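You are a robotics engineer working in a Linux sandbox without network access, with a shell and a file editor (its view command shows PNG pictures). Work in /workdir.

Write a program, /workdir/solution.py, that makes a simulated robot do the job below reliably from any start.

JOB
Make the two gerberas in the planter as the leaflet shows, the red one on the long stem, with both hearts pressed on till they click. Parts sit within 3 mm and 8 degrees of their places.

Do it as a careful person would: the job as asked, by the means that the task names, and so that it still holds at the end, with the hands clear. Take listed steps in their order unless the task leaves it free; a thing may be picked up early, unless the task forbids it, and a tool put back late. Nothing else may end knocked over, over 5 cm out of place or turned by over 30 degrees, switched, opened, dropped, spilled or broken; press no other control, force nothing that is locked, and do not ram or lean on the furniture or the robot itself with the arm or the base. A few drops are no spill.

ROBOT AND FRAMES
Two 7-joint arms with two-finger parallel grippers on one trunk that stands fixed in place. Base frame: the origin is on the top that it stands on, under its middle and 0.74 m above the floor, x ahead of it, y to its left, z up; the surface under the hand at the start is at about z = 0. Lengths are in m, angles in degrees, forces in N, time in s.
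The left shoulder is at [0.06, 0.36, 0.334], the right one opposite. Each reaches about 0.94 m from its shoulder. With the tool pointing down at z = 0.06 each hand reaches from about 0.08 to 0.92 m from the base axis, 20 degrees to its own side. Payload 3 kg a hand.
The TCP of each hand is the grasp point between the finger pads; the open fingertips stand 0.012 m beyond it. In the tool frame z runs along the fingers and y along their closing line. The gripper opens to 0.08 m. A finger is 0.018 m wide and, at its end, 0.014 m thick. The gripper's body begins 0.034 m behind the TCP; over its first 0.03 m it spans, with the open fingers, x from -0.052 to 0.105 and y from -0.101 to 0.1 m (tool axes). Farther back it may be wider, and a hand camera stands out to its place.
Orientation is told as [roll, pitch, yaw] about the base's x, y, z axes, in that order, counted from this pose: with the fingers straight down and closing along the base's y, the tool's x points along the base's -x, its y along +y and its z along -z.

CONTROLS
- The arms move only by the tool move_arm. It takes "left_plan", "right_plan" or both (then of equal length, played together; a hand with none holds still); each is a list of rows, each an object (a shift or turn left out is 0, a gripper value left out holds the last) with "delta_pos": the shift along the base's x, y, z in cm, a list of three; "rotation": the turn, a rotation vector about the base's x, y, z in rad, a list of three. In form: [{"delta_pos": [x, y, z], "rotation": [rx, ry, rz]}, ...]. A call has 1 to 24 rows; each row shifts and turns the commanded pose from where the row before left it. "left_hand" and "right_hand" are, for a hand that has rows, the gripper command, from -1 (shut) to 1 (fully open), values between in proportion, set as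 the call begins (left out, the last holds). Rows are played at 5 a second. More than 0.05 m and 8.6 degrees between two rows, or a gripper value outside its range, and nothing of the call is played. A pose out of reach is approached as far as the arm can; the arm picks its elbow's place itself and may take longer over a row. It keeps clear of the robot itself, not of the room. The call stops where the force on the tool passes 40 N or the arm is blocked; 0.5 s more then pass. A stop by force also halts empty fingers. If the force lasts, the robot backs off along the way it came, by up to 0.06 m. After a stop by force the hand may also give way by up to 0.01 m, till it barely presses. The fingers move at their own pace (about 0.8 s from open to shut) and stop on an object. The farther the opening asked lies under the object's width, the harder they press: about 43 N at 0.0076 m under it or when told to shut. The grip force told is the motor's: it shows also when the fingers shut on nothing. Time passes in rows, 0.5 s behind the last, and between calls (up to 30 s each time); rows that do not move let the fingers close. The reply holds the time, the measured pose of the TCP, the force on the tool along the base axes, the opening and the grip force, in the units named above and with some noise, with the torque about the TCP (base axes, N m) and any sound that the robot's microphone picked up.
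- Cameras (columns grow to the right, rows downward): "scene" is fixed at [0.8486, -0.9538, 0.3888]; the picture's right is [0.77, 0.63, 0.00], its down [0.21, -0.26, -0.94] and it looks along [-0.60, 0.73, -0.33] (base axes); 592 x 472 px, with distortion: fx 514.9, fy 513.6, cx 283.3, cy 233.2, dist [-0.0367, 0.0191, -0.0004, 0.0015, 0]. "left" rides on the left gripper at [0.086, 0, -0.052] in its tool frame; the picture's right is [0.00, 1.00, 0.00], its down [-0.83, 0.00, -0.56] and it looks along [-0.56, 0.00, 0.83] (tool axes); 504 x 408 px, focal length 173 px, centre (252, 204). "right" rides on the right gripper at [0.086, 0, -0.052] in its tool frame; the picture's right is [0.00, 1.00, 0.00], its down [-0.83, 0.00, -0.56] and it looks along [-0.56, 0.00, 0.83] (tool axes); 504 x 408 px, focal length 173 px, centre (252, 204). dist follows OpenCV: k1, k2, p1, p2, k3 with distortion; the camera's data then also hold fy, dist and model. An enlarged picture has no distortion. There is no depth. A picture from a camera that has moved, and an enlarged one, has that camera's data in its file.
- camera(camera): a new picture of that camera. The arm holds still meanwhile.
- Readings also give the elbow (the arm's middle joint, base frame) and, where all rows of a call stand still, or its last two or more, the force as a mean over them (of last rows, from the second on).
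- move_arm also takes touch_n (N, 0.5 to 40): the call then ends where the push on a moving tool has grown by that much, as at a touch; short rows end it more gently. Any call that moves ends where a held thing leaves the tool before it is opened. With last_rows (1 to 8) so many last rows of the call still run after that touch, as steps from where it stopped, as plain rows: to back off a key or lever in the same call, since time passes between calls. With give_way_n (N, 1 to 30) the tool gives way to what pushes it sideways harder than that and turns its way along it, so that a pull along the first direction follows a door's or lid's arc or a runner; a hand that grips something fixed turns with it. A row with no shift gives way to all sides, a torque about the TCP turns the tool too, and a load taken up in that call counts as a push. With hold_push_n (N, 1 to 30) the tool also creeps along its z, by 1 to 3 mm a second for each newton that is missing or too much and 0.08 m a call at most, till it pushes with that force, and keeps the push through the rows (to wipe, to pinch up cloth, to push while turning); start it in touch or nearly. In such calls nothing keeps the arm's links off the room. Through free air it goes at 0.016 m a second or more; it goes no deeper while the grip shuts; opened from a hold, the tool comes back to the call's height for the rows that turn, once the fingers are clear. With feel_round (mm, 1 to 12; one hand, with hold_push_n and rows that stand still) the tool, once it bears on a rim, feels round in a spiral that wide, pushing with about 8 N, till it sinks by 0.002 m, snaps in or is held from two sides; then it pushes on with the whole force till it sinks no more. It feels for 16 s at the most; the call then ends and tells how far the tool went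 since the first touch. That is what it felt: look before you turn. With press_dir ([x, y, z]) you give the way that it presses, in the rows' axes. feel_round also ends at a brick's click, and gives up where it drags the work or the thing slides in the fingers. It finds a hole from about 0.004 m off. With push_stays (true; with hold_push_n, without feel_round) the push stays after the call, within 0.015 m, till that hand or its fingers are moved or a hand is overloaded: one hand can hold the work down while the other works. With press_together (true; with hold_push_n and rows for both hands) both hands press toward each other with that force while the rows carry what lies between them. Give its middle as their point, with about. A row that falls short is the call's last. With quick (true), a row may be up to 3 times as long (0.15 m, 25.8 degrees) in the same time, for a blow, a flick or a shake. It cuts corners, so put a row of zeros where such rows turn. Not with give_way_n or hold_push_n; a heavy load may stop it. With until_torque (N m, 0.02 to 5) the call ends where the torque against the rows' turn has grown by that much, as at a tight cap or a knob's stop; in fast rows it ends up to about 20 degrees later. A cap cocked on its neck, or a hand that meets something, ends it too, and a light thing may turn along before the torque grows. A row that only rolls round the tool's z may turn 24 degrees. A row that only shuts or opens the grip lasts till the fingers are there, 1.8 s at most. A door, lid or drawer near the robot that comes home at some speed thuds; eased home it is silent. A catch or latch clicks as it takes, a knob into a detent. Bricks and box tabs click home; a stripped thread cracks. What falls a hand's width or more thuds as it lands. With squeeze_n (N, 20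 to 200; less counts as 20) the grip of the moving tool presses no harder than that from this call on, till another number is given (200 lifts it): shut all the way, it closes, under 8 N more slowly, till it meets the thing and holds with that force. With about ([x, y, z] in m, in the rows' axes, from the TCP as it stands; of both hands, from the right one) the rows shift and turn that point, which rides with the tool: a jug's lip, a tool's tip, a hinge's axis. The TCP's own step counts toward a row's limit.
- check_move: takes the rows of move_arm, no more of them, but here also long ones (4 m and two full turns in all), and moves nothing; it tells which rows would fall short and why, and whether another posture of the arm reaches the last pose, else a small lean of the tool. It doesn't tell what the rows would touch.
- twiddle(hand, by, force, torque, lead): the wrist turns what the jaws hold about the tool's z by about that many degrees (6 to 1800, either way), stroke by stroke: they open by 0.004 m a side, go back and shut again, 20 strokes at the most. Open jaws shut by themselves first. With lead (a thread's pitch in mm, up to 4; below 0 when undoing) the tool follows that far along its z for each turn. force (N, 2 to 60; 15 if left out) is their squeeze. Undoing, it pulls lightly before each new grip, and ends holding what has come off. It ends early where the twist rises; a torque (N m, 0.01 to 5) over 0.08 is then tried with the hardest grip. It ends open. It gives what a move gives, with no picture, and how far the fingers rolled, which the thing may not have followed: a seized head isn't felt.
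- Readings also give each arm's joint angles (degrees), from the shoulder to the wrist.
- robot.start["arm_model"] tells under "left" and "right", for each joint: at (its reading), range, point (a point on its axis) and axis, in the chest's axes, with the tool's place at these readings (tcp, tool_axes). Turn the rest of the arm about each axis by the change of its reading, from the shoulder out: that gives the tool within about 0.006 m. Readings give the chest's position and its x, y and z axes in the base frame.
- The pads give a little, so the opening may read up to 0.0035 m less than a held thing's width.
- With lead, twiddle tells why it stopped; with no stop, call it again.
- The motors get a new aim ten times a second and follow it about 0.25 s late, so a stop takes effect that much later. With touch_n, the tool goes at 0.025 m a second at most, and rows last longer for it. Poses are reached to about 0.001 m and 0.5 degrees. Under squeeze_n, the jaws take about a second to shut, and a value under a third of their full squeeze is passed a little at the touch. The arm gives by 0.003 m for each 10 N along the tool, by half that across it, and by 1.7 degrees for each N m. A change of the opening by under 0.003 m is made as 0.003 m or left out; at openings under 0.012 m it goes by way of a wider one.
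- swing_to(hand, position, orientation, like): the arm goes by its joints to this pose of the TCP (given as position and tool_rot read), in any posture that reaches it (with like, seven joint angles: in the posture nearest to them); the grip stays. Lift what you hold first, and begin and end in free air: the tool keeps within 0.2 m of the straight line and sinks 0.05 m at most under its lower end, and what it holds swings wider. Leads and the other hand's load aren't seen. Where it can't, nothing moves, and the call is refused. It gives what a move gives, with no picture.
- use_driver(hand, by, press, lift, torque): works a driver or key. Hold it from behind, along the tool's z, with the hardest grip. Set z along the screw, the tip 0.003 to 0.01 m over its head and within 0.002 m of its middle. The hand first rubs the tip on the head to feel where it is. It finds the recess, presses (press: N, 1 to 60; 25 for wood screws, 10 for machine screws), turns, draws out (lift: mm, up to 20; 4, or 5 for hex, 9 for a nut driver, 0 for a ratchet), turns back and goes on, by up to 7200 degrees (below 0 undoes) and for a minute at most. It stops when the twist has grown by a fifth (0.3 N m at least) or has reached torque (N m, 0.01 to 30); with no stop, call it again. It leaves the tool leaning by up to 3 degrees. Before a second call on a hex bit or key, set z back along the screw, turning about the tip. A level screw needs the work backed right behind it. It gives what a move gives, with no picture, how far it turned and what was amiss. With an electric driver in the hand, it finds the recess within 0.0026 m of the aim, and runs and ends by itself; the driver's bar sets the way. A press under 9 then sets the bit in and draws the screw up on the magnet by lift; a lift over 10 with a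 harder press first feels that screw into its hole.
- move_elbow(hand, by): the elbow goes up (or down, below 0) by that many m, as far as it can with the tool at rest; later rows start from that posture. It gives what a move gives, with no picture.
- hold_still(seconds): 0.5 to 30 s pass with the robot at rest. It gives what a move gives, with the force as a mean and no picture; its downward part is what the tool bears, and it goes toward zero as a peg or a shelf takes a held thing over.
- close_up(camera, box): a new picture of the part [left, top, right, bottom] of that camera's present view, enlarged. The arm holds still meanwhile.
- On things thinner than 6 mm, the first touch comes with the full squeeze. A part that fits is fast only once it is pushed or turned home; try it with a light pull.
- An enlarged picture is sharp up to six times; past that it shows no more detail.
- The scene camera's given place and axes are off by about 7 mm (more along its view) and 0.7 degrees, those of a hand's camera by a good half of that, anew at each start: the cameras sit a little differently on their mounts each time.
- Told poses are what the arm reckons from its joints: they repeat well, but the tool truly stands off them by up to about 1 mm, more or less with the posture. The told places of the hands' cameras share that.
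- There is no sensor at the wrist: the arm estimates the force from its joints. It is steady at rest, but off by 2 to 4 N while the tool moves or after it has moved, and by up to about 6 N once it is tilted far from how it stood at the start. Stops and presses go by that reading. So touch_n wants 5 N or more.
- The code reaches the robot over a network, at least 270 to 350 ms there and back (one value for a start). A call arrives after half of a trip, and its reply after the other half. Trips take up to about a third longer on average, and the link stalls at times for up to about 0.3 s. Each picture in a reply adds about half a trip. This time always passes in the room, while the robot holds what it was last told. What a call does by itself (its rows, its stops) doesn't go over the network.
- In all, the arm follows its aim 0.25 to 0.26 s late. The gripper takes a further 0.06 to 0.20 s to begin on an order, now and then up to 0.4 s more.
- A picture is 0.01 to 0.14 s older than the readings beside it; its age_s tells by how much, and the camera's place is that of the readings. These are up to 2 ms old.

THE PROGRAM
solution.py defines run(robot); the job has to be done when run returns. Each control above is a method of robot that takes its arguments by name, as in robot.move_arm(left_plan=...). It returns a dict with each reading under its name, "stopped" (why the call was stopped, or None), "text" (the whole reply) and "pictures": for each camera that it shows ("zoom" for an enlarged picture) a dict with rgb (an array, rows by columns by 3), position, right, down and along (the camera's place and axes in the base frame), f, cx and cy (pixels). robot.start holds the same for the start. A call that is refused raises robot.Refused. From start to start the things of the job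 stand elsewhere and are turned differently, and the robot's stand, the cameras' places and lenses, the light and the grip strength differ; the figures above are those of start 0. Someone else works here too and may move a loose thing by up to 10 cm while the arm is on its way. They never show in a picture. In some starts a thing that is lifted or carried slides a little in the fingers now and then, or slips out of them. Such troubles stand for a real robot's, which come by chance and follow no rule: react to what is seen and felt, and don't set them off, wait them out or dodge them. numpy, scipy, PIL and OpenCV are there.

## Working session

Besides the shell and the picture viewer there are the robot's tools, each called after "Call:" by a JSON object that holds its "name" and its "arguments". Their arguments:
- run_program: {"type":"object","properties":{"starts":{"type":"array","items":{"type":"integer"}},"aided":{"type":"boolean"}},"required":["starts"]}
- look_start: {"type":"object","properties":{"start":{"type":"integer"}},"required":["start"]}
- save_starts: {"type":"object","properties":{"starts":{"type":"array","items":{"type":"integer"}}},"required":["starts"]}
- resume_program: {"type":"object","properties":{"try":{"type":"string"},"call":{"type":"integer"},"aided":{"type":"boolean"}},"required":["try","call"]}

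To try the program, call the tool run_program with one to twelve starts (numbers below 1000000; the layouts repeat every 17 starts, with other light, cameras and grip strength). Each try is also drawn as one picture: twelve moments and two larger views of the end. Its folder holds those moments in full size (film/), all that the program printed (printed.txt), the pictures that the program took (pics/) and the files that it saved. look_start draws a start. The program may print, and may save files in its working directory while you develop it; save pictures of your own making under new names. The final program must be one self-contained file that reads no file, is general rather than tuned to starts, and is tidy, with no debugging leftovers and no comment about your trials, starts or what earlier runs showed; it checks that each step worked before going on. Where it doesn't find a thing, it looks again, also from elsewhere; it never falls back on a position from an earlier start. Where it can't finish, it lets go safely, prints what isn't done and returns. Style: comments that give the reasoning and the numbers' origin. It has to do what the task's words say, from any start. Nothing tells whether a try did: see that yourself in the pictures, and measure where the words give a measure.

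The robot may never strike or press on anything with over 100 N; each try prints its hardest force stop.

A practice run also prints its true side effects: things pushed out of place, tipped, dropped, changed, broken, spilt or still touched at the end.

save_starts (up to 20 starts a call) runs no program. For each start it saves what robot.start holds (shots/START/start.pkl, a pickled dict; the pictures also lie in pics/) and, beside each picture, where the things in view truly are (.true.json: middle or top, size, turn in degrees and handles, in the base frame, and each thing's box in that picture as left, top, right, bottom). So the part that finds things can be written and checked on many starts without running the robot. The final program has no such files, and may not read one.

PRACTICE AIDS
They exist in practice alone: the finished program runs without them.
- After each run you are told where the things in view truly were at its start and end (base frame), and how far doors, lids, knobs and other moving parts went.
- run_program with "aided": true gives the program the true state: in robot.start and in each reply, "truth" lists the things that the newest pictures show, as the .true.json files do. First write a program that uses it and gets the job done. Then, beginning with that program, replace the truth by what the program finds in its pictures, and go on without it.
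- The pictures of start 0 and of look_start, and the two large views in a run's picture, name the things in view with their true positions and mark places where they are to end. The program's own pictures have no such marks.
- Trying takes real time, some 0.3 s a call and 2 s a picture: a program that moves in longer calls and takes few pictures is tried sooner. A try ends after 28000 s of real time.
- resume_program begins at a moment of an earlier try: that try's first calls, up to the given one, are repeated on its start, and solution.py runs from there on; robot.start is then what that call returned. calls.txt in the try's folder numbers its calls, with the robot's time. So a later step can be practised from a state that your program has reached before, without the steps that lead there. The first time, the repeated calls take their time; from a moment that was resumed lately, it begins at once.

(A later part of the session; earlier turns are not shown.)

View /workdir/g0.png

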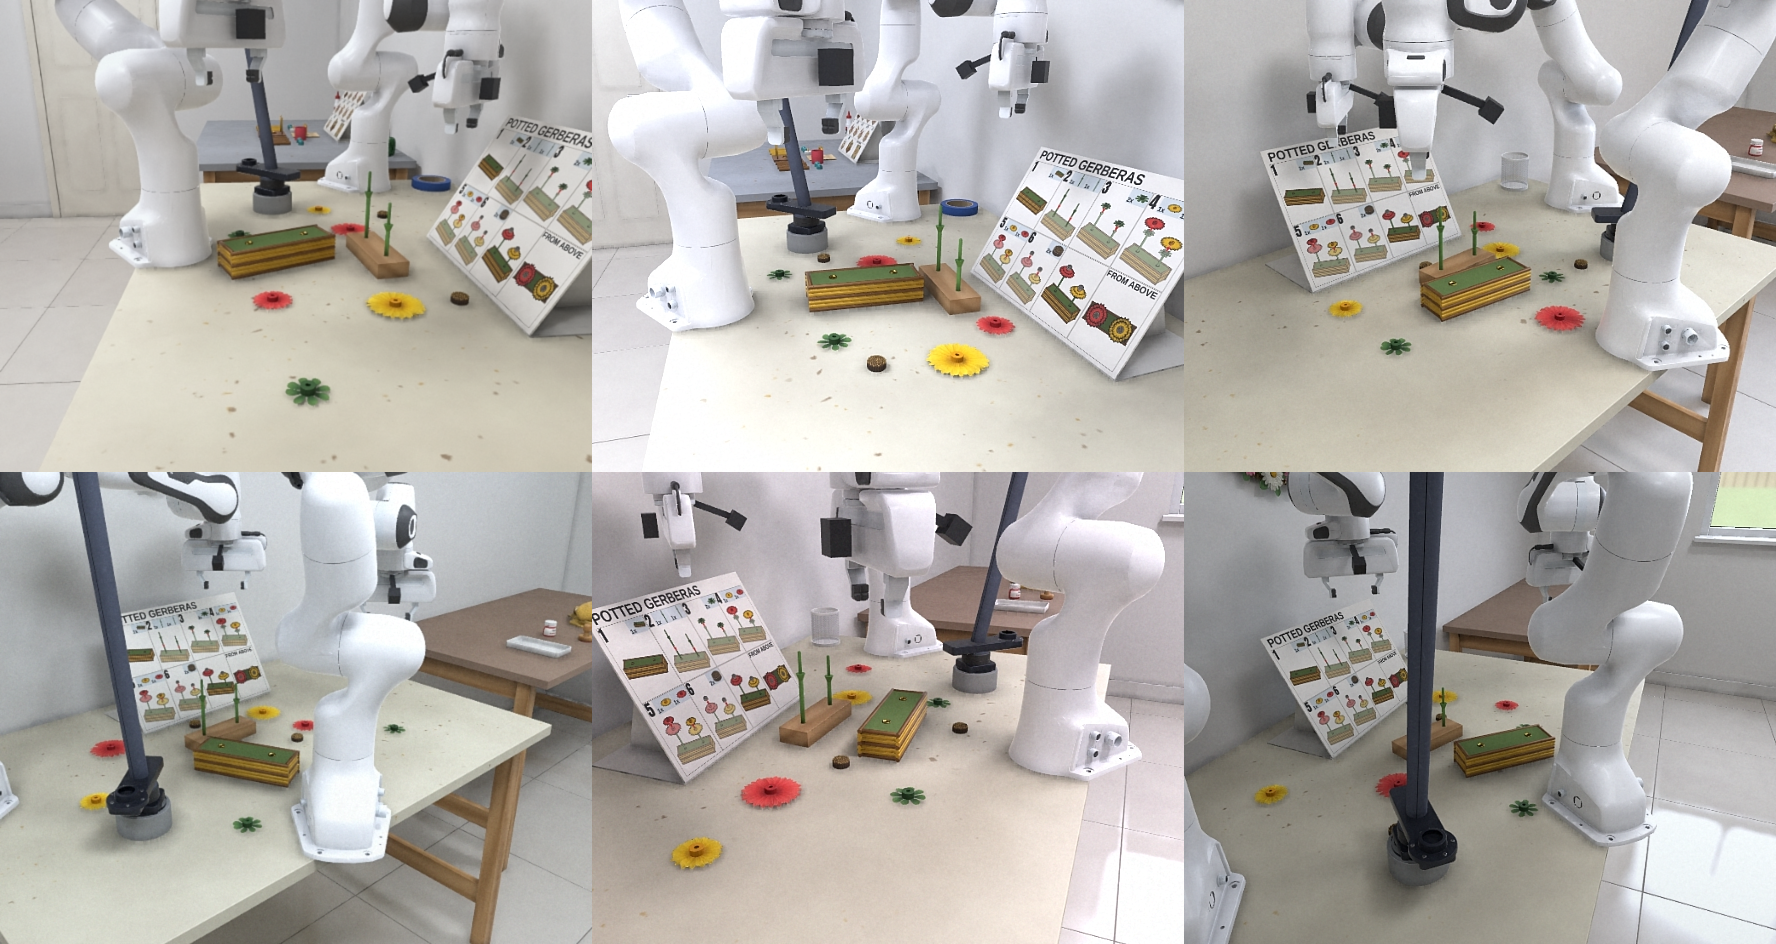

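View /workdir/g1.png

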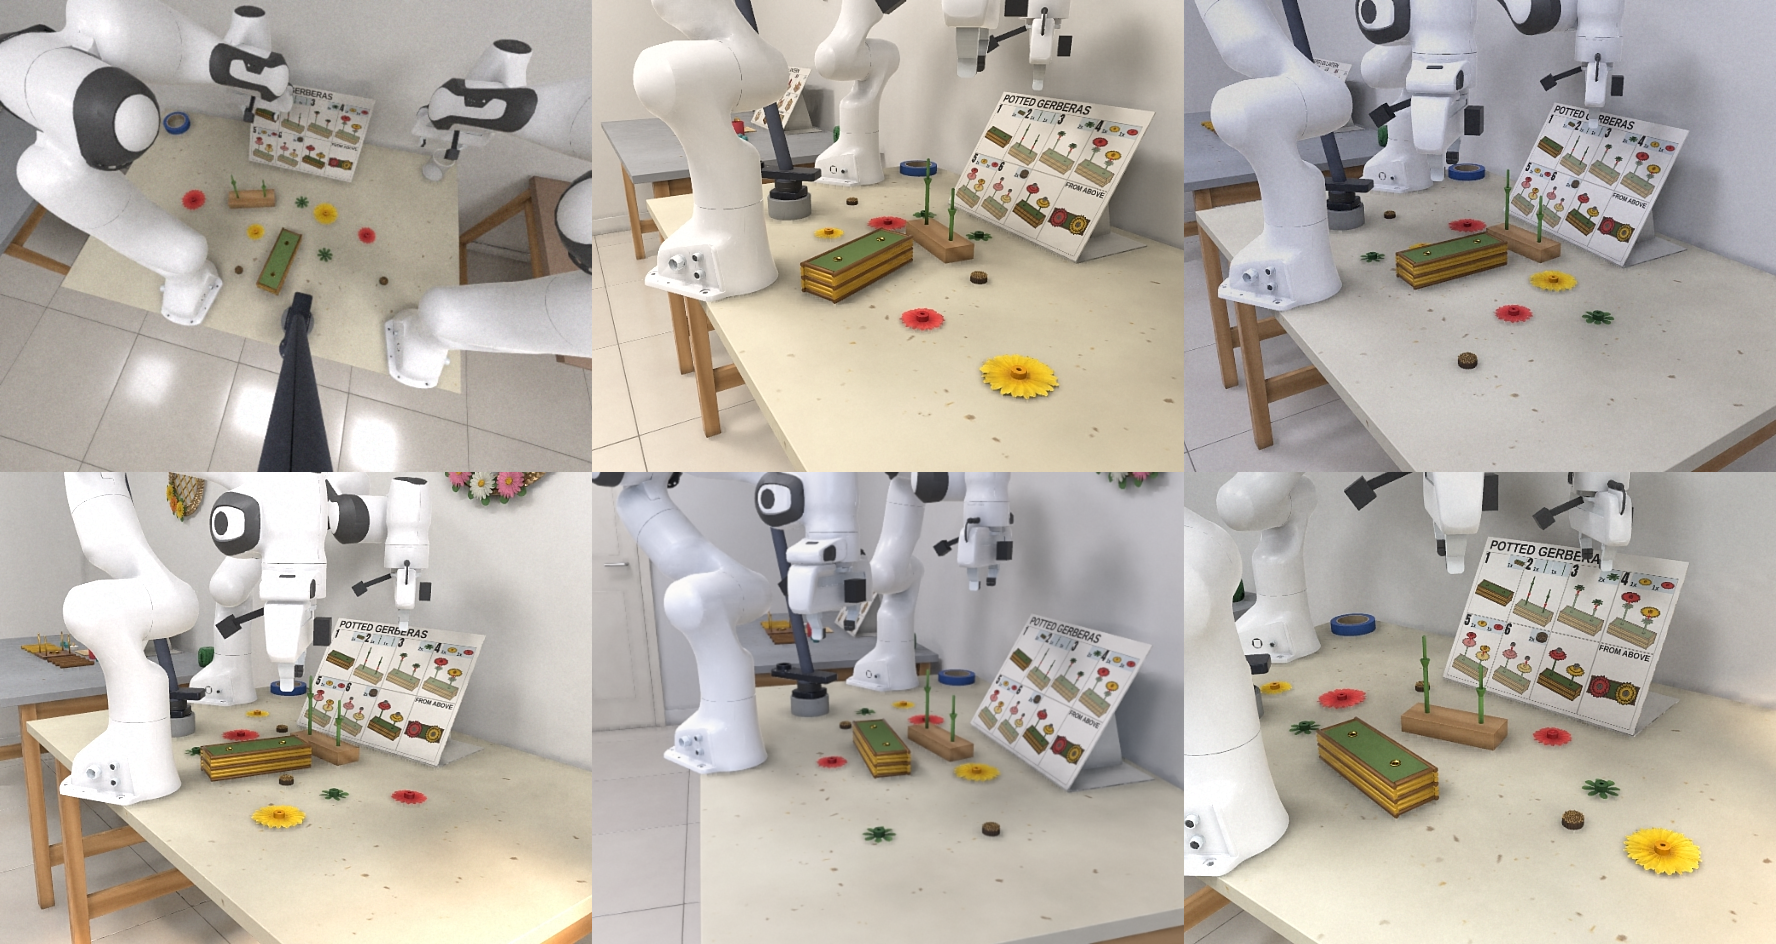

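View /workdir/g2.png

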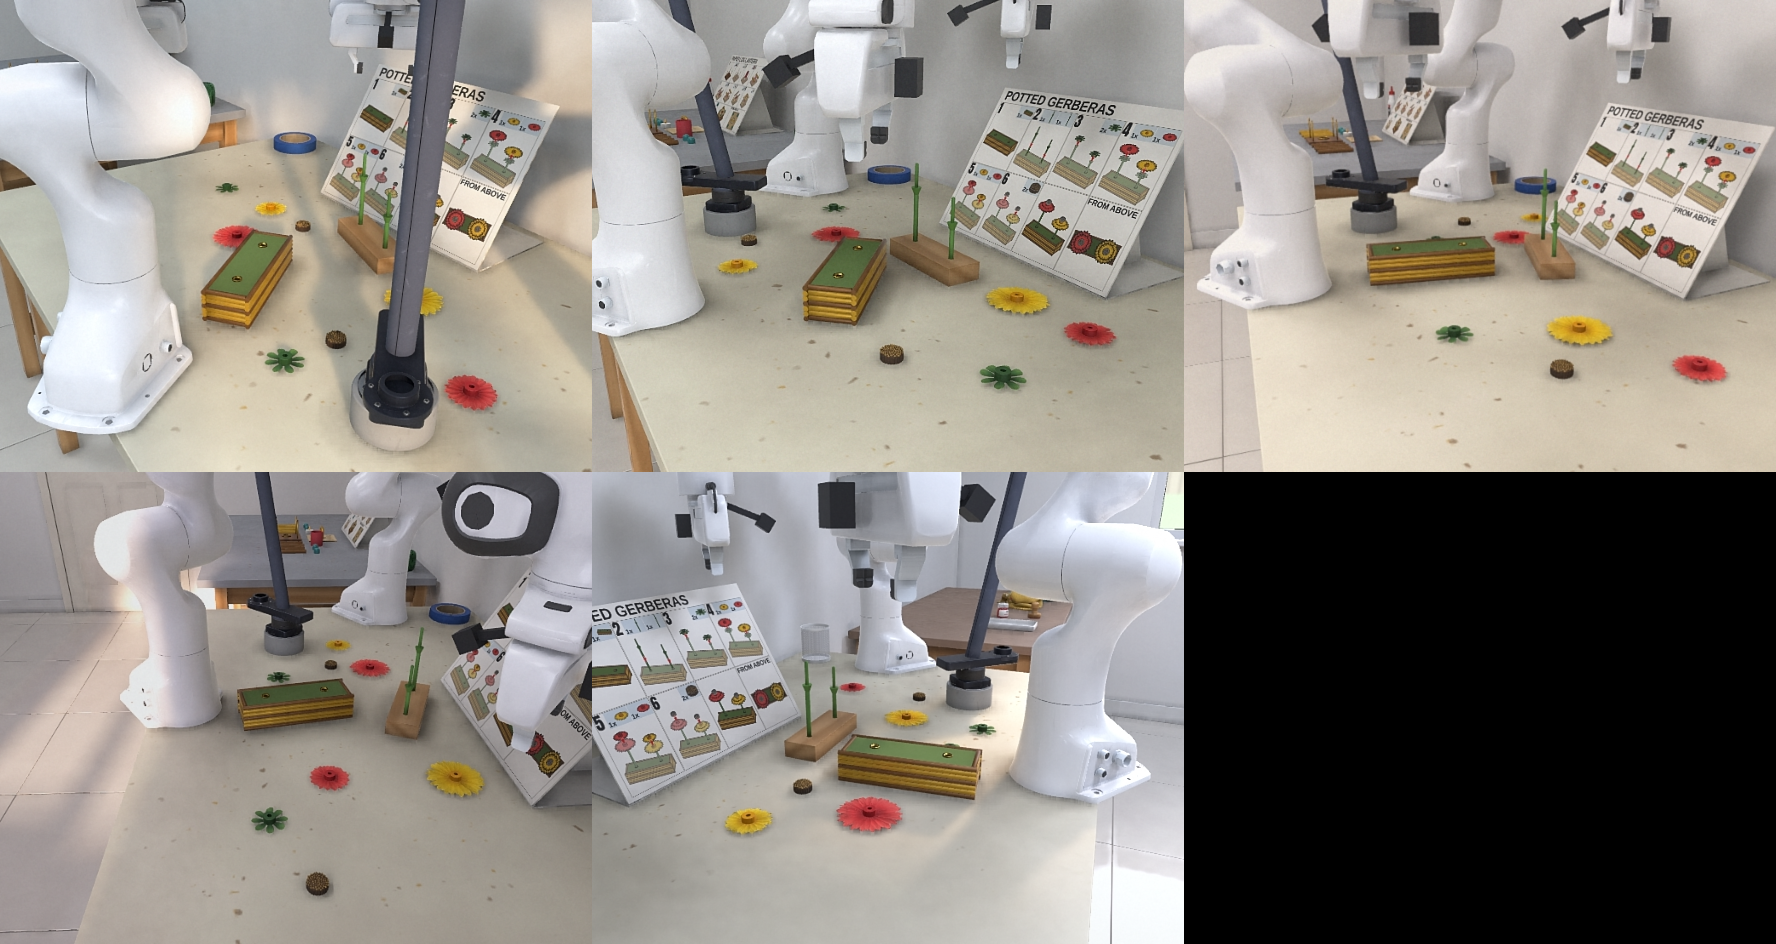

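```bash
cd /workdir; cat > solution.py <<'E'
import numpy as np, cv2
def run(robot):
    T=robot.start['truth']
    print(T)
    print([m for m in dir(robot) if not m.startswith('_')])
    boxes=[[290,60,530,270],[300,70,420,170],[400,80,530,190],[290,150,410,240],[380,160,500,270],[210,150,330,290],[120,240,270,350],[430,340,520,410],[365,325,410,365],[385,295,445,335],[230,155,260,195],[190,275,230,305]]
    for b in boxes:
        r=robot.close_up(camera='scene',box=b)
        p=r['pictures']['zoom']
        print(b,{k:(v if k!='rgb' else v.shape) for k,v in p.items()}, r['clock'])
    print(r['text'])
E
```

```text
(no output)
```

Call:
{"name": "run_program", "arguments": {"starts": [11], "aided": true}}

```text
start 11: the program crashed; ended at 0 s after 1 calls; force stops 0; side effects: none; picture: runs/002_start11/film.png
truly, at the start (base frame, m): stick planter middle [0.248, -0.26, 0.026], turned 121.0 degrees; long green stem middle [0.34, -0.107, 0.083], turned 56.0 degrees; green sepal ring middle [0.13, -0.074, 0.006], turned -73.0 degrees; large red petal ring middle [0.19, 0.042, 0.006], turned 139.0 degrees; small red petal ring middle [0.54, -0.18, 0.006], turned 129.0 degrees; short green stem middle [0.423, -0.163, 0.066], turned 56.0 degrees; green sepal ring middle [0.564, -0.347, 0.006], turned -102.0 degrees; large yellow petal ring middle [0.589, -0.496, 0.006], turned 49.0 degrees; small yellow petal ring middle [0.056, 0.12, 0.006], turned 38.0 degrees; brown flower heart middle [0.345, 0.064, 0.007], turned 22.0 degrees; brown flower heart middle [0.5, -0.42, 0.007], turned 4.0 degrees; leaflet middle [0.602, 0.017, 0.133], turned -48.0 degrees; stem block middle [0.381, -0.135, 0.015], turned -34.0 degrees
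truly, at the end (base frame, m): stick planter middle [0.248, -0.26, 0.026], turned 121.0 degrees; long green stem middle [0.34, -0.107, 0.083], turned 56.0 degrees; green sepal ring middle [0.13, -0.074, 0.006], turned -73.0 degrees; large red petal ring middle [0.19, 0.042, 0.006], turned 139.0 degrees; small red petal ring middle [0.54, -0.18, 0.006], turned 129.0 degrees; short green stem middle [0.423, -0.163, 0.066], turned 56.0 degrees; green sepal ring middle [0.564, -0.347, 0.006], turned -102.0 degrees; large yellow petal ring middle [0.589, -0.496, 0.006], turned 49.0 degrees; small yellow petal ring middle [0.056, 0.12, 0.006], turned 38.0 degrees; brown flower heart middle [0.345, 0.064, 0.007], turned 22.0 degrees; brown flower heart middle [0.5, -0.42, 0.007], turned 4.0 degrees; leaflet middle [0.602, 0.017, 0.133], turned -48.0 degrees; stem block middle [0.381, -0.135, 0.015], turned -34.0 degrees
[{'name': 'stick planter', 'centre': [0.248, -0.26, 0.026], 'size': [0.214, 0.074, 0.052], 'yaw': 121.0, 'tilt': 0, 'foot_top_z': [0.0, 0.052]}, {'name': 'long green stem', 'centre': [0.34, -0.107, 0.083], 'size': [0.017, 0.017, 0.166], 'yaw': 56.0, 'tilt': 0, 'foot_top_z': [0.0, 0.166]}, {'name': 'green sepal ring', 'centre': [0.13, -0.074, 0.006], 'size': [0.053, 0.051, 0.011], 'yaw': -73.0, 'tilt': 0, 'foot_top_z': [0.0, 0.011]}, {'name': 'large red petal ring', 'centre': [0.19, 0.042, 0.006], 'size': [0.091, 0.087, 0.011], 'yaw': 139.0, 'tilt': 0, 'foot_top_z': [0.0, 0.011]}, {'name': 'small red petal ring', 'centre': [0.54, -0.18, 0.006], 'size': [0.065, 0.061, 0.011], 'yaw': 129.0, 'tilt': 0, 'foot_top_z': [0.0, 0.011]}, {'name': 'short green stem', 'centre': [0.423, -0.163, 0.066], 'size': [0.017, 0.017, 0.131], 'yaw': 56.0, 'tilt': 0, 'foot_top_z': [0.0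, 0.131]}, {'name': 'green sepal ring', 'centre': [0.564, -0.347, 0.006], 'size': [0.053, 0.051, 0.011], 'yaw': -102.0, 'tilt': 0, 'foot_top_z': [0.0, 0.011]}, {'name': 'large yellow petal ring', 'centre': [0.589, -0.496, 0.006], 'size': [0.091, 0.087, 0.011], 'yaw': 49.0, 'tilt': 0, 'foot_top_z': [0.0, 0.011]}, {'name': 'small yellow petal ring', 'centre': [0.056, 0.12, 0.006], 'size': [0.065, 0.061, 0.011], 'yaw': 38.0, 'tilt': 0, 'foot_top_z': [0.0, 0.011]}, {'name': 'brown flower heart', 'centre': [0.345, 0.064, 0.007], 'size': [0.028, 0.028, 0.014], 'yaw': 22.0, 'tilt': 0, 'foot_top_z': [0.0, 0.015]}, {'name': 'brown flower heart', 'centre': [0.5, -0.42, 0.007], 'size': [0.028, 0.028, 0.014], 'yaw': 4.0, 'tilt': 0, 'foot_top_z': [0.0, 0.015]}, {'name': 'leaflet', 'centre': [0.602, 0.017, 0.133], 'size': [0.42, 0.193, 0.265], 'yaw': -48.0, 'tilt': 0, 'foot_top_z': [0.0, 0.265]}, {'name': 'stem block', 'centre': [0.381, -0.135, 0.015], 'size': [0.17, 0.06, 0.03], 'yaw': -34.0, 'tilt': 0, 'foot_top_z': [0.0, 0.03]}]
['Refused', 'start']
Traceback (most recent call last):
  File "solution.py", line 10, in run
    print(b,{k:(v if k!='rgb' else v.shape) for k,v in p.items()}, r['clock'])
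                                                                   ~^^^^^^^^^
KeyError: 'clock'
```

```bash
cd /workdir; sed -i "s/, r\['clock'\])/, list(r))/" solution.py
```

```text
(no output)
```

Call:
{"name": "run_program", "arguments": {"starts": [11]}}

```text
start 11: the program crashed; ended at 0 s after 0 calls; force stops 0; side effects: none; picture: runs/003_start11/film.png
truly, at the start (base frame, m): stick planter middle [0.248, -0.26, 0.026], turned 121.0 degrees; long green stem middle [0.34, -0.107, 0.083], turned 56.0 degrees; green sepal ring middle [0.13, -0.074, 0.006], turned -73.0 degrees; large red petal ring middle [0.19, 0.042, 0.006], turned 139.0 degrees; small red petal ring middle [0.54, -0.18, 0.006], turned 129.0 degrees; short green stem middle [0.423, -0.163, 0.066], turned 56.0 degrees; green sepal ring middle [0.564, -0.347, 0.006], turned -102.0 degrees; large yellow petal ring middle [0.589, -0.496, 0.006], turned 49.0 degrees; small yellow petal ring middle [0.056, 0.12, 0.006], turned 38.0 degrees; brown flower heart middle [0.345, 0.064, 0.007], turned 22.0 degrees; brown flower heart middle [0.5, -0.42, 0.007], turned 4.0 degrees; leaflet middle [0.602, 0.017, 0.133], turned -48.0 degrees; stem block middle [0.381, -0.135, 0.015], turned -34.0 degrees
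truly, at the end (base frame, m): stick planter middle [0.248, -0.26, 0.026], turned 121.0 degrees; long green stem middle [0.34, -0.107, 0.083], turned 56.0 degrees; green sepal ring middle [0.13, -0.074, 0.006], turned -73.0 degrees; large red petal ring middle [0.19, 0.042, 0.006], turned 139.0 degrees; small red petal ring middle [0.54, -0.18, 0.006], turned 129.0 degrees; short green stem middle [0.423, -0.163, 0.066], turned 56.0 degrees; green sepal ring middle [0.564, -0.347, 0.006], turned -102.0 degrees; large yellow petal ring middle [0.589, -0.496, 0.006], turned 49.0 degrees; small yellow petal ring middle [0.056, 0.12, 0.006], turned 38.0 degrees; brown flower heart middle [0.345, 0.064, 0.007], turned 22.0 degrees; brown flower heart middle [0.5, -0.42, 0.007], turned 4.0 degrees; leaflet middle [0.602, 0.017, 0.133], turned -48.0 degrees; stem block middle [0.381, -0.135, 0.015], turned -34.0 degrees
Traceback (most recent call last):
  File "solution.py", line 3, in run
    T=robot.start['truth']
      ~~~~~~~~~~~^^^^^^^^^
KeyError: 'truth'
```

Call:
{"name": "run_program", "arguments": {"starts": [11], "aided": true}}

```text
start 11: the program ran to its end; ended at 5 s after 12 calls; force stops 0; side effects: none; picture: runs/004_start11/film.png
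truly, at the start (base frame, m): stick planter middle [0.248, -0.26, 0.026], turned 121.0 degrees; long green stem middle [0.34, -0.107, 0.083], turned 56.0 degrees; green sepal ring middle [0.13, -0.074, 0.006], turned -73.0 degrees; large red petal ring middle [0.19, 0.042, 0.006], turned 139.0 degrees; small red petal ring middle [0.54, -0.18, 0.006], turned 129.0 degrees; short green stem middle [0.423, -0.163, 0.066], turned 56.0 degrees; green sepal ring middle [0.564, -0.347, 0.006], turned -102.0 degrees; large yellow petal ring middle [0.589, -0.496, 0.006], turned 49.0 degrees; small yellow petal ring middle [0.056, 0.12, 0.006], turned 38.0 degrees; brown flower heart middle [0.345, 0.064, 0.007], turned 22.0 degrees; brown flower heart middle [0.5, -0.42, 0.007], turned 4.0 degrees; leaflet middle [0.602, 0.017, 0.133], turned -48.0 degrees; stem block middle [0.381, -0.135, 0.015], turned -34.0 degrees
truly, at the end (base frame, m): stick planter middle [0.248, -0.26, 0.026], turned 121.0 degrees; long green stem middle [0.34, -0.107, 0.083], turned 56.0 degrees; green sepal ring middle [0.13, -0.074, 0.006], turned -73.0 degrees; large red petal ring middle [0.19, 0.042, 0.006], turned 139.0 degrees; small red petal ring middle [0.54, -0.18, 0.006], turned 129.0 degrees; short green stem middle [0.423, -0.163, 0.066], turned 56.0 degrees; green sepal ring middle [0.564, -0.347, 0.006], turned -102.0 degrees; large yellow petal ring middle [0.589, -0.496, 0.006], turned 49.0 degrees; small yellow petal ring middle [0.056, 0.12, 0.006], turned 38.0 degrees; brown flower heart middle [0.345, 0.064, 0.007], turned 22.0 degrees; brown flower heart middle [0.5, -0.42, 0.007], turned 4.0 degrees; leaflet middle [0.602, 0.017, 0.133], turned -48.0 degrees;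 stem block middle [0.381, -0.135, 0.015], turned -34.0 degrees
144]), 'along': array([ 0.1376,  0.904 , -0.4047]), 'f': 2142.7, 'cx': 341.3, 'cy': 282.8, 'age_s': 0.113, 'rgb': (476, 592, 3)} ['stopped', 'text', '3.39 times; it has an f, cx and cy of its own', 'truth', 'pictures']
[120, 240, 270, 350] {'position': array([ 0.2632, -1.0872,  0.4863]), 'right': array([ 0.9886, -0.1505,  0.    ]), 'down': array([-0.0609, -0.4001, -0.9144]), 'along': array([ 0.1376,  0.904 , -0.4047]), 'f': 2482.5, 'cx': 644.3, 'cy': -6.5, 'age_s': 0.105, 'rgb': (476, 592, 3)} ['stopped', 'text', '3.93 times; it has an f, cx and cy of its own', 'truth', 'pictures']
[430, 340, 520, 410] {'position': array([ 0.2632, -1.0872,  0.4863]), 'right': array([ 0.9886, -0.1505,  0.    ]), 'down': array([-0.0609, -0.4001, -0.9144]), 'along': array([ 0.1376,  0.904 , -0.4047]), 'f': 4113.5, 'cx': -956.5, 'cy': -691.4, 'age_s': 0.11, 'rgb': (476, 592, 3)} ['stopped', 'text', '6.51 times; it has an f, cx and cy of its own', 'truth', 'pictures']
[365, 325, 410, 365] {'position': array([ 0.2632, -1.0872,  0.4863]), 'right': array([ 0.9886, -0.1505,  0.    ]), 'down': array([-0.0609, -0.4001, -0.9144]), 'along': array([ 0.1376,  0.904 , -0.4047]), 'f': 7458.6, 'cx': -934.9, 'cy': -1086.6, 'age_s': 0.126, 'rgb': (476, 592, 3)} ['stopped', 'text', '11.80 times; it has an f, cx and cy of its own', 'truth', 'pictures']
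[385, 295, 445, 335] {'position': array([ 0.2632, -1.0872,  0.4863]), 'right': array([ 0.9886, -0.1505,  0.    ]), 'down': array([-0.0609, -0.4001, -0.9144]), 'along': array([ 0.1376,  0.904 , -0.4047]), 'f': 6208.2, 'cx': -999.3, 'cy': -569.0, 'age_s': 0.108, 'rgb': (476, 592, 3)} ['stopped', 'text', '9.82 times; it has an f, cx and cy of its own', 'truth', 'pictures']
[230, 155, 260, 195] {'position': array([ 0.2632, -1.0872,  0.4863]), 'right': array([ 0.9886, -0.1505,  0.    ]), 'down': array([-0.0609, -0.4001, -0.9144]), 'along': array([ 0.1376,  0.904 , -0.4047]), 'f': 7506.3, 'cx': 751.2, 'cy': 930.9, 'age_s': 0.1, 'rgb': (476, 592, 3)} ['stopped', 'text', '11.87 times; it has an f, cx and cy of its own', 'truth', 'pictures']
[190, 275, 230, 305] {'position': array([ 0.2632, -1.0872,  0.4863]), 'right': array([ 0.9886, -0.1505,  0.    ]), 'down': array([-0.0609, -0.4001, -0.9144]), 'along': array([ 0.1376,  0.904 , -0.4047]), 'f': 9332.1, 'cx': 1379.5, 'cy': -603.3, 'age_s': 0.115, 'rgb': (476, 592, 3)} ['stopped', 'text', '14.76 times; it has an f, cx and cy of its own', 'truth', 'pictures']
14.76 times; it has an f, cx and cy of its own
```

```bash
cd /workdir; ls -R runs/004_start11 | head -70; cat runs/004_start11/calls.txt; cat > mont.py <<'E'
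import sys,cv2,numpy as np
def mont(files,out,cols=3,scale=1.0,label=True):
    ims=[cv2.imread(f) for f in files]
    if scale!=1: ims=[cv2.resize(i,None,fx=scale,fy=scale,interpolation=cv2.INTER_AREA if scale<1 else cv2.INTER_CUBIC) for i in ims]
    h=max(i.shape[0] for i in ims);w=max(i.shape[1] for i in ims)
    rows=(len(ims)+cols-1)//cols
    G=np.zeros((rows*h,cols*w,3),np.uint8)
    for k,i in enumerate(ims):
        if label: cv2.putText(i,files[k].split('/')[-1][:-4],(3,14),0,0.5,(255,0,255),1)
        G[k//cols*h:k//cols*h+i.shape[0],k%cols*w:k%cols*w+i.shape[1]]=i
    cv2.imwrite(out,G)
if __name__=='__main__':
    mont(sys.argv[4:],sys.argv[1],int(sys.argv[2]),float(sys.argv[3]))
E
F=(runs/004_start11/pics/*zoom*.png); python3 mont.py m1.png 2 1.4 ${F[@]:1:4}; python3 mont.py m2.png 3 1 ${F[@]:5:7}
```

```text
runs/004_start11:
calls.txt
film
film.png
pics
printed.txt
solution.py

runs/004_start11/film:
00_0s.png
01_0s.png
02_0s.png
03_5s.png
04_5s.png
05_5s.png
06_5s.png
07_5s.png
08_5s.png
09_5s.png
10_5s.png
11_5s.png

runs/004_start11/pics:
000_left.json
000_left.png
000_right.json
000_right.png
000_scene.json
000_scene.png
001_zoom.json
001_zoom.png
002_zoom.json
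002_zoom.png
003_zoom.json
003_zoom.png
004_zoom.json
004_zoom.png
005_zoom.json
005_zoom.png
006_zoom.json
006_zoom.png
007_zoom.json
007_zoom.png
008_zoom.json
008_zoom.png
009_zoom.json
009_zoom.png
010_zoom.json
010_zoom.png
011_zoom.json
011_zoom.png
012_zoom.json
012_zoom.png
1 0.2 s close_up
2 0.6 s close_up
3 1.1 s close_up
4 1.5 s close_up
5 1.9 s close_up
6 2.4 s close_up
7 2.9 s close_up
8 3.3 s close_up
9 3.8 s close_up
10 4.2 s close_up
11 4.7 s close_up
12 5.1 s close_up
```

View /workdir/m1.png

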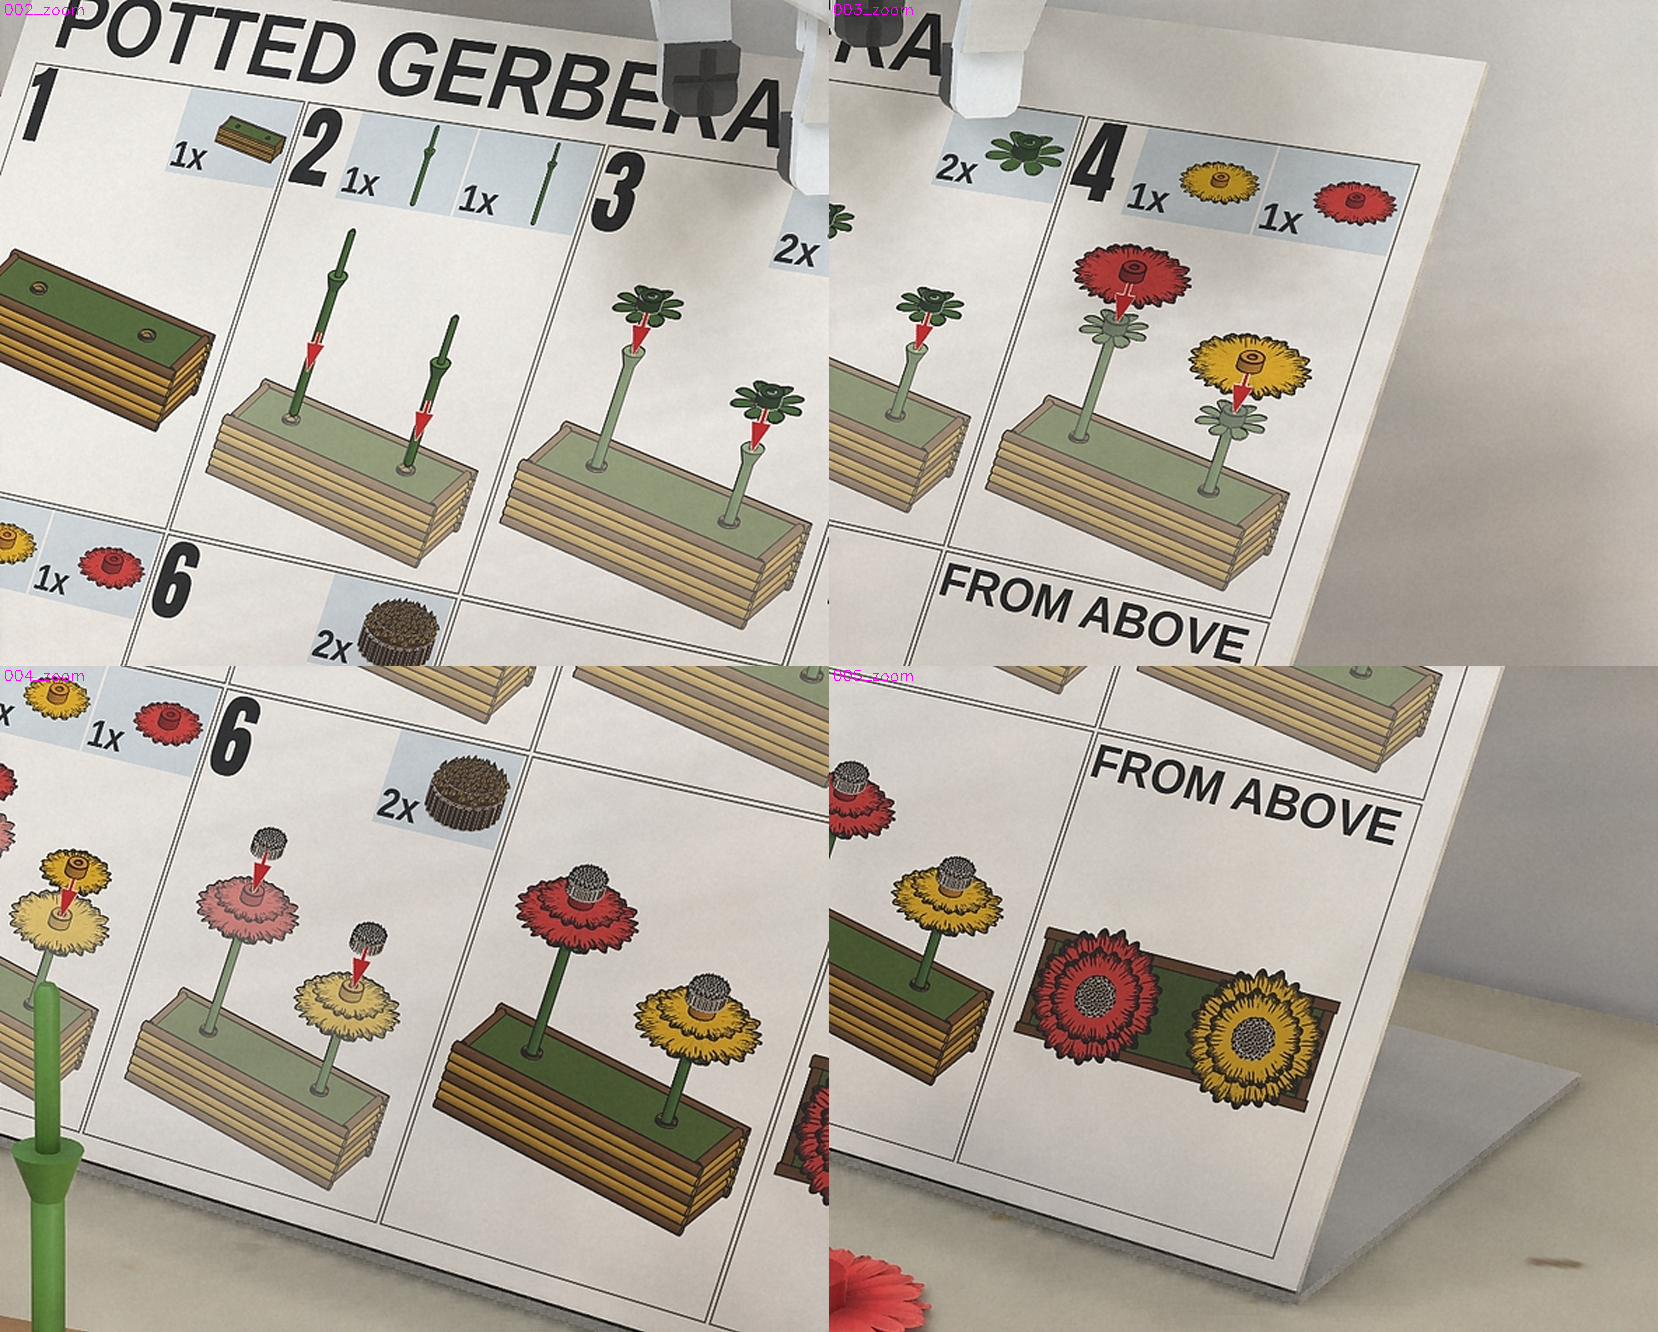

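View /workdir/m2.png

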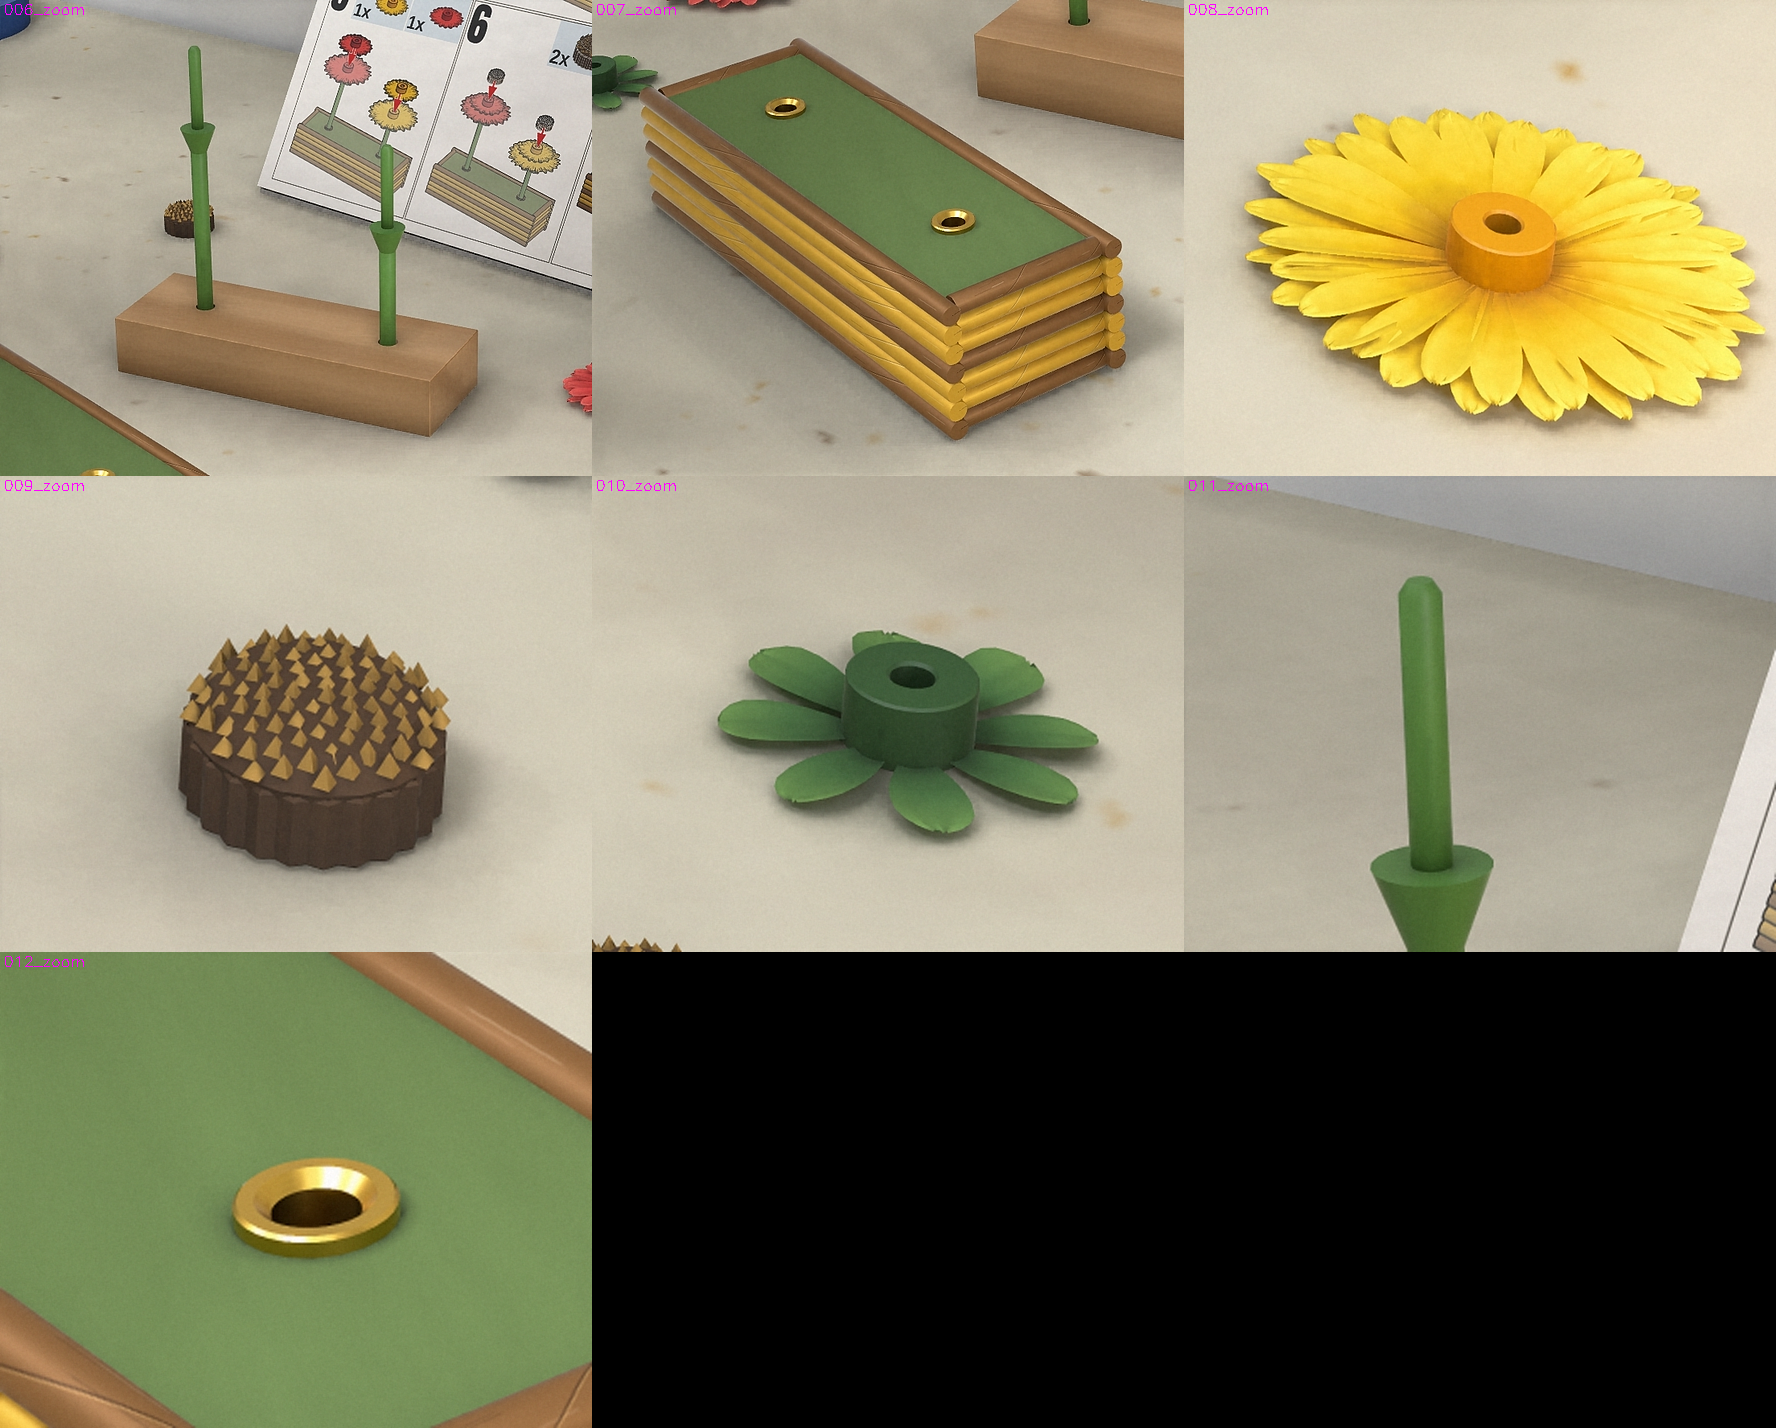

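```bash
cd /workdir; cat > solution.py <<'E'
import numpy as np, cv2, time
def run(robot):
    t=time.time()
    r=robot.move_arm(right_plan=[{'delta_pos':[0,0,1]}]*2)
    print(time.time()-t, list(r), list(r['pictures'])); print(r['text'])
    for rows in ([{'delta_pos':[-33.8,27.5,0]},{'delta_pos':[0,0,-31.7]}],[{'delta_pos':[-31.6,51.7,0]},{'delta_pos':[0,0,-31.7]}]):
        t=time.time()
        r=robot.check_move(right_plan=rows)
        print(time.time()-t, {k:v for k,v in r.items() if k not in('truth',)})
    for rows in ([{'delta_pos':[-42.2,-21.2,0]},{'delta_pos':[0,0,-33.6]}],[{'delta_pos':[-40,3,0]},{'delta_pos':[0,0,-33.6]}]):
        t=time.time()
        r=robot.check_move(left_plan=rows)
        print(time.time()-t, {k:v for k,v in r.items() if k not in('truth',)})
    t=time.time()
    r=robot.hold_still(seconds=0.5); print(time.time()-t, list(r), r['text'])
    t=time.time()
    r=robot.camera(camera='right'); print(time.time()-t, list(r), r['text'])
    for b in ([100,230,190,320],[300,230,390,320],[130,180,380,380]):
        t=time.time()
        r=robot.close_up(camera='right',box=b); print(time.time()-t, r['text'])
    r=robot.close_up(camera='scene',box=[180,200,340,440])
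    r=robot.close_up(camera='scene',box=[200,260,320,380])
    t=time.time()
    r=robot.swing_to(hand='right',position=[0.3,-0.45,0.3],orientation=[0,0,30]); print(time.time()-t, r['text'])
    r=robot.move_arm(right_plan=[{}]*1,right_hand=-0.55); print(r['text'])
    r=robot.close_up(camera='right',box=[210,230,294,298])
    r=robot.close_up(camera='scene',box=[330,0,590,200])
E
```

```text
(no output)
```

Call:
{"name": "run_program", "arguments": {"starts": [5], "aided": true}}

```text
start 5: the program ran to its end; ended at 13 s after 16 calls; force stops 0; side effects: none; picture: runs/005_start5/film.png
truly, at the start (base frame, m): stick planter middle [0.238, -0.271, 0.026], turned 91.0 degrees; long green stem middle [0.349, -0.09, 0.083], turned 23.0 degrees; green sepal ring middle [0.063, -0.226, 0.006], turned -173.0 degrees; large red petal ring middle [0.225, -0.024, 0.006], turned 129.0 degrees; small red petal ring middle [0.489, -0.402, 0.006], turned -55.0 degrees; short green stem middle [0.388, -0.182, 0.066], turned 23.0 degrees; green sepal ring middle [0.344, -0.386, 0.006], turned 138.0 degrees; large yellow petal ring middle [0.61, -0.256, 0.006], turned -123.0 degrees; small yellow petal ring middle [0.29, 0.22, 0.006], turned -169.0 degrees; brown flower heart middle [0.085, 0.016, 0.007], turned -164.0 degrees; brown flower heart middle [0.477, -0.206, 0.007], turned 111.0 degrees; leaflet middle [0.596, 0.008, 0.133], turned -45.0 degrees; stem block middle [0.368, -0.136, 0.015], turned -67.0 degrees
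truly, at the end (base frame, m): stick planter middle [0.238, -0.271, 0.026], turned 91.0 degrees; long green stem middle [0.349, -0.09, 0.083], turned 23.0 degrees; green sepal ring middle [0.063, -0.226, 0.006], turned -173.0 degrees; large red petal ring middle [0.225, -0.024, 0.006], turned 129.0 degrees; small red petal ring middle [0.489, -0.402, 0.006], turned -55.0 degrees; short green stem middle [0.388, -0.182, 0.066], turned 23.0 degrees; green sepal ring middle [0.344, -0.386, 0.006], turned 138.0 degrees; large yellow petal ring middle [0.61, -0.256, 0.006], turned -123.0 degrees; small yellow petal ring middle [0.29, 0.22, 0.006], turned -169.0 degrees; brown flower heart middle [0.085, 0.016, 0.007], turned -164.0 degrees; brown flower heart middle [0.477, -0.206, 0.007], turned 111.0 degrees; leaflet middle [0.596, 0.008, 0.133], turned -45.0 degrees; stem block middle [0.368, -0.136, 0.015], turned -67.0 degrees
, 0.0]
left_wrist_force: [0.0, 0.0, 0.0]
left_mean force: [0.0, -0.02, 0.0]
left_wrist_torque: [0.0, -0.01, 0.01]
left_width: 0.08
left_grip_force: 0.1
left_joint angles: [35.5, 2.3, 5.9, 112.6, -0.3, 65.0, 41.6]
left_elbow: [0.132, 0.298, 0.6459]
right_position: [0.4009, -0.501, 0.333]
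right_tool_rot: [-0.1, 0.0, 0.2]
right_wrist_force: [-0.5, -0.6, -0.6]
right_mean force: [-0.62, -0.7, -0.58]
right_wrist_torque: [0.16, 0.13, -0.03]
right_width: 0.08
right_grip_force: 0.1
right_joint angles: [-23.3, -32.0, 0.8, 149.7, 0.4, 62.2, -23.0]
right_elbow: [-0.0291, -0.3199, 0.6459]
chest position: [0.0, -0.0, 0.3339]
chest axes: [[1.0, 0.0, 0.0], [0.0, 1.0, 0.0], [0.0, 0.0, 1.0]]
0.9425830841064453 ['stopped', 'text', 'taken', 'truth', 'pictures'] taken
0.7757980823516846 4.53 times; it has an f, cx and cy of its own
0.7112963199615479 4.53 times; it has an f, cx and cy of its own
1.3437180519104004 2.02 times; it has an f, cx and cy of its own
2.0542778968811035 clock: 9.8
left_position: [0.4851, -0.0143, 0.3521]
left_tool_rot: [0.0, 0.0, 0.0]
left_wrist_force: [-0.4, -0.2, -0.2]
left_wrist_torque: [0.02, -0.04, 0.03]
left_width: 0.08
left_grip_force: 0.2
left_joint angles: [35.5, 2.3, 5.9, 112.6, -0.3, 65.0, 41.6]
left_elbow: [0.132, 0.298, 0.6459]
right_position: [0.3005, -0.4501, 0.3005]
right_tool_rot: [-0.2, 0.0, 30.0]
right_wrist_force: [0.2, -0.6, 0.3]
right_wrist_torque: [0.11, 0.07, 0.0]
right_width: 0.08
right_grip_force: 0.0
right_joint angles: [28.2, -75.0, -43.2, 165.4, -41.7, 85.7, -11.7]
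right_elbow: [-0.1679, -0.5471, 0.474]
chest position: [0.0, -0.0, 0.3339]
chest axes: [[1.0, 0.0001, 0.0], [-0.0001, 1.0, 0.0], [0.0, 0.0, 1.0]]
clock: 11.5
left_position: [0.4851, -0.0143, 0.3521]
left_tool_rot: [0.0, 0.0, 0.0]
left_wrist_force: [-0.3, -0.2, 0.0]
left_mean force: [-0.35, -0.21, -0.05]
left_wrist_torque: [0.02, -0.04, 0.03]
left_width: 0.08
left_grip_force: 0.1
left_joint angles: [35.5, 2.3, 5.9, 112.6, -0.3, 65.0, 41.6]
left_elbow: [0.132, 0.298, 0.6459]
right_position: [0.3003, -0.4503, 0.3]
right_tool_rot: [-0.2, 0.0, 30.0]
right_wrist_force: [0.3, -0.7, 0.5]
right_mean force: [0.21, -0.75, 0.46]
right_wrist_torque: [0.16, 0.09, -0.02]
right_width: 0.018
right_grip_force: 0.0
right_joint angles: [28.1, -74.9, -43.2, 165.5, -41.7, 85.7, -11.7]
right_elbow: [-0.169, -0.5462, 0.474]
right joints allow a turn about the tool's z of: [220.0, -210.0]
chest position: [0.0, -0.0, 0.3339]
chest axes: [[1.0, 0.0, 0.0], [0.0, 1.0, 0.0], [0.0, 0.0, 1.0]]
```

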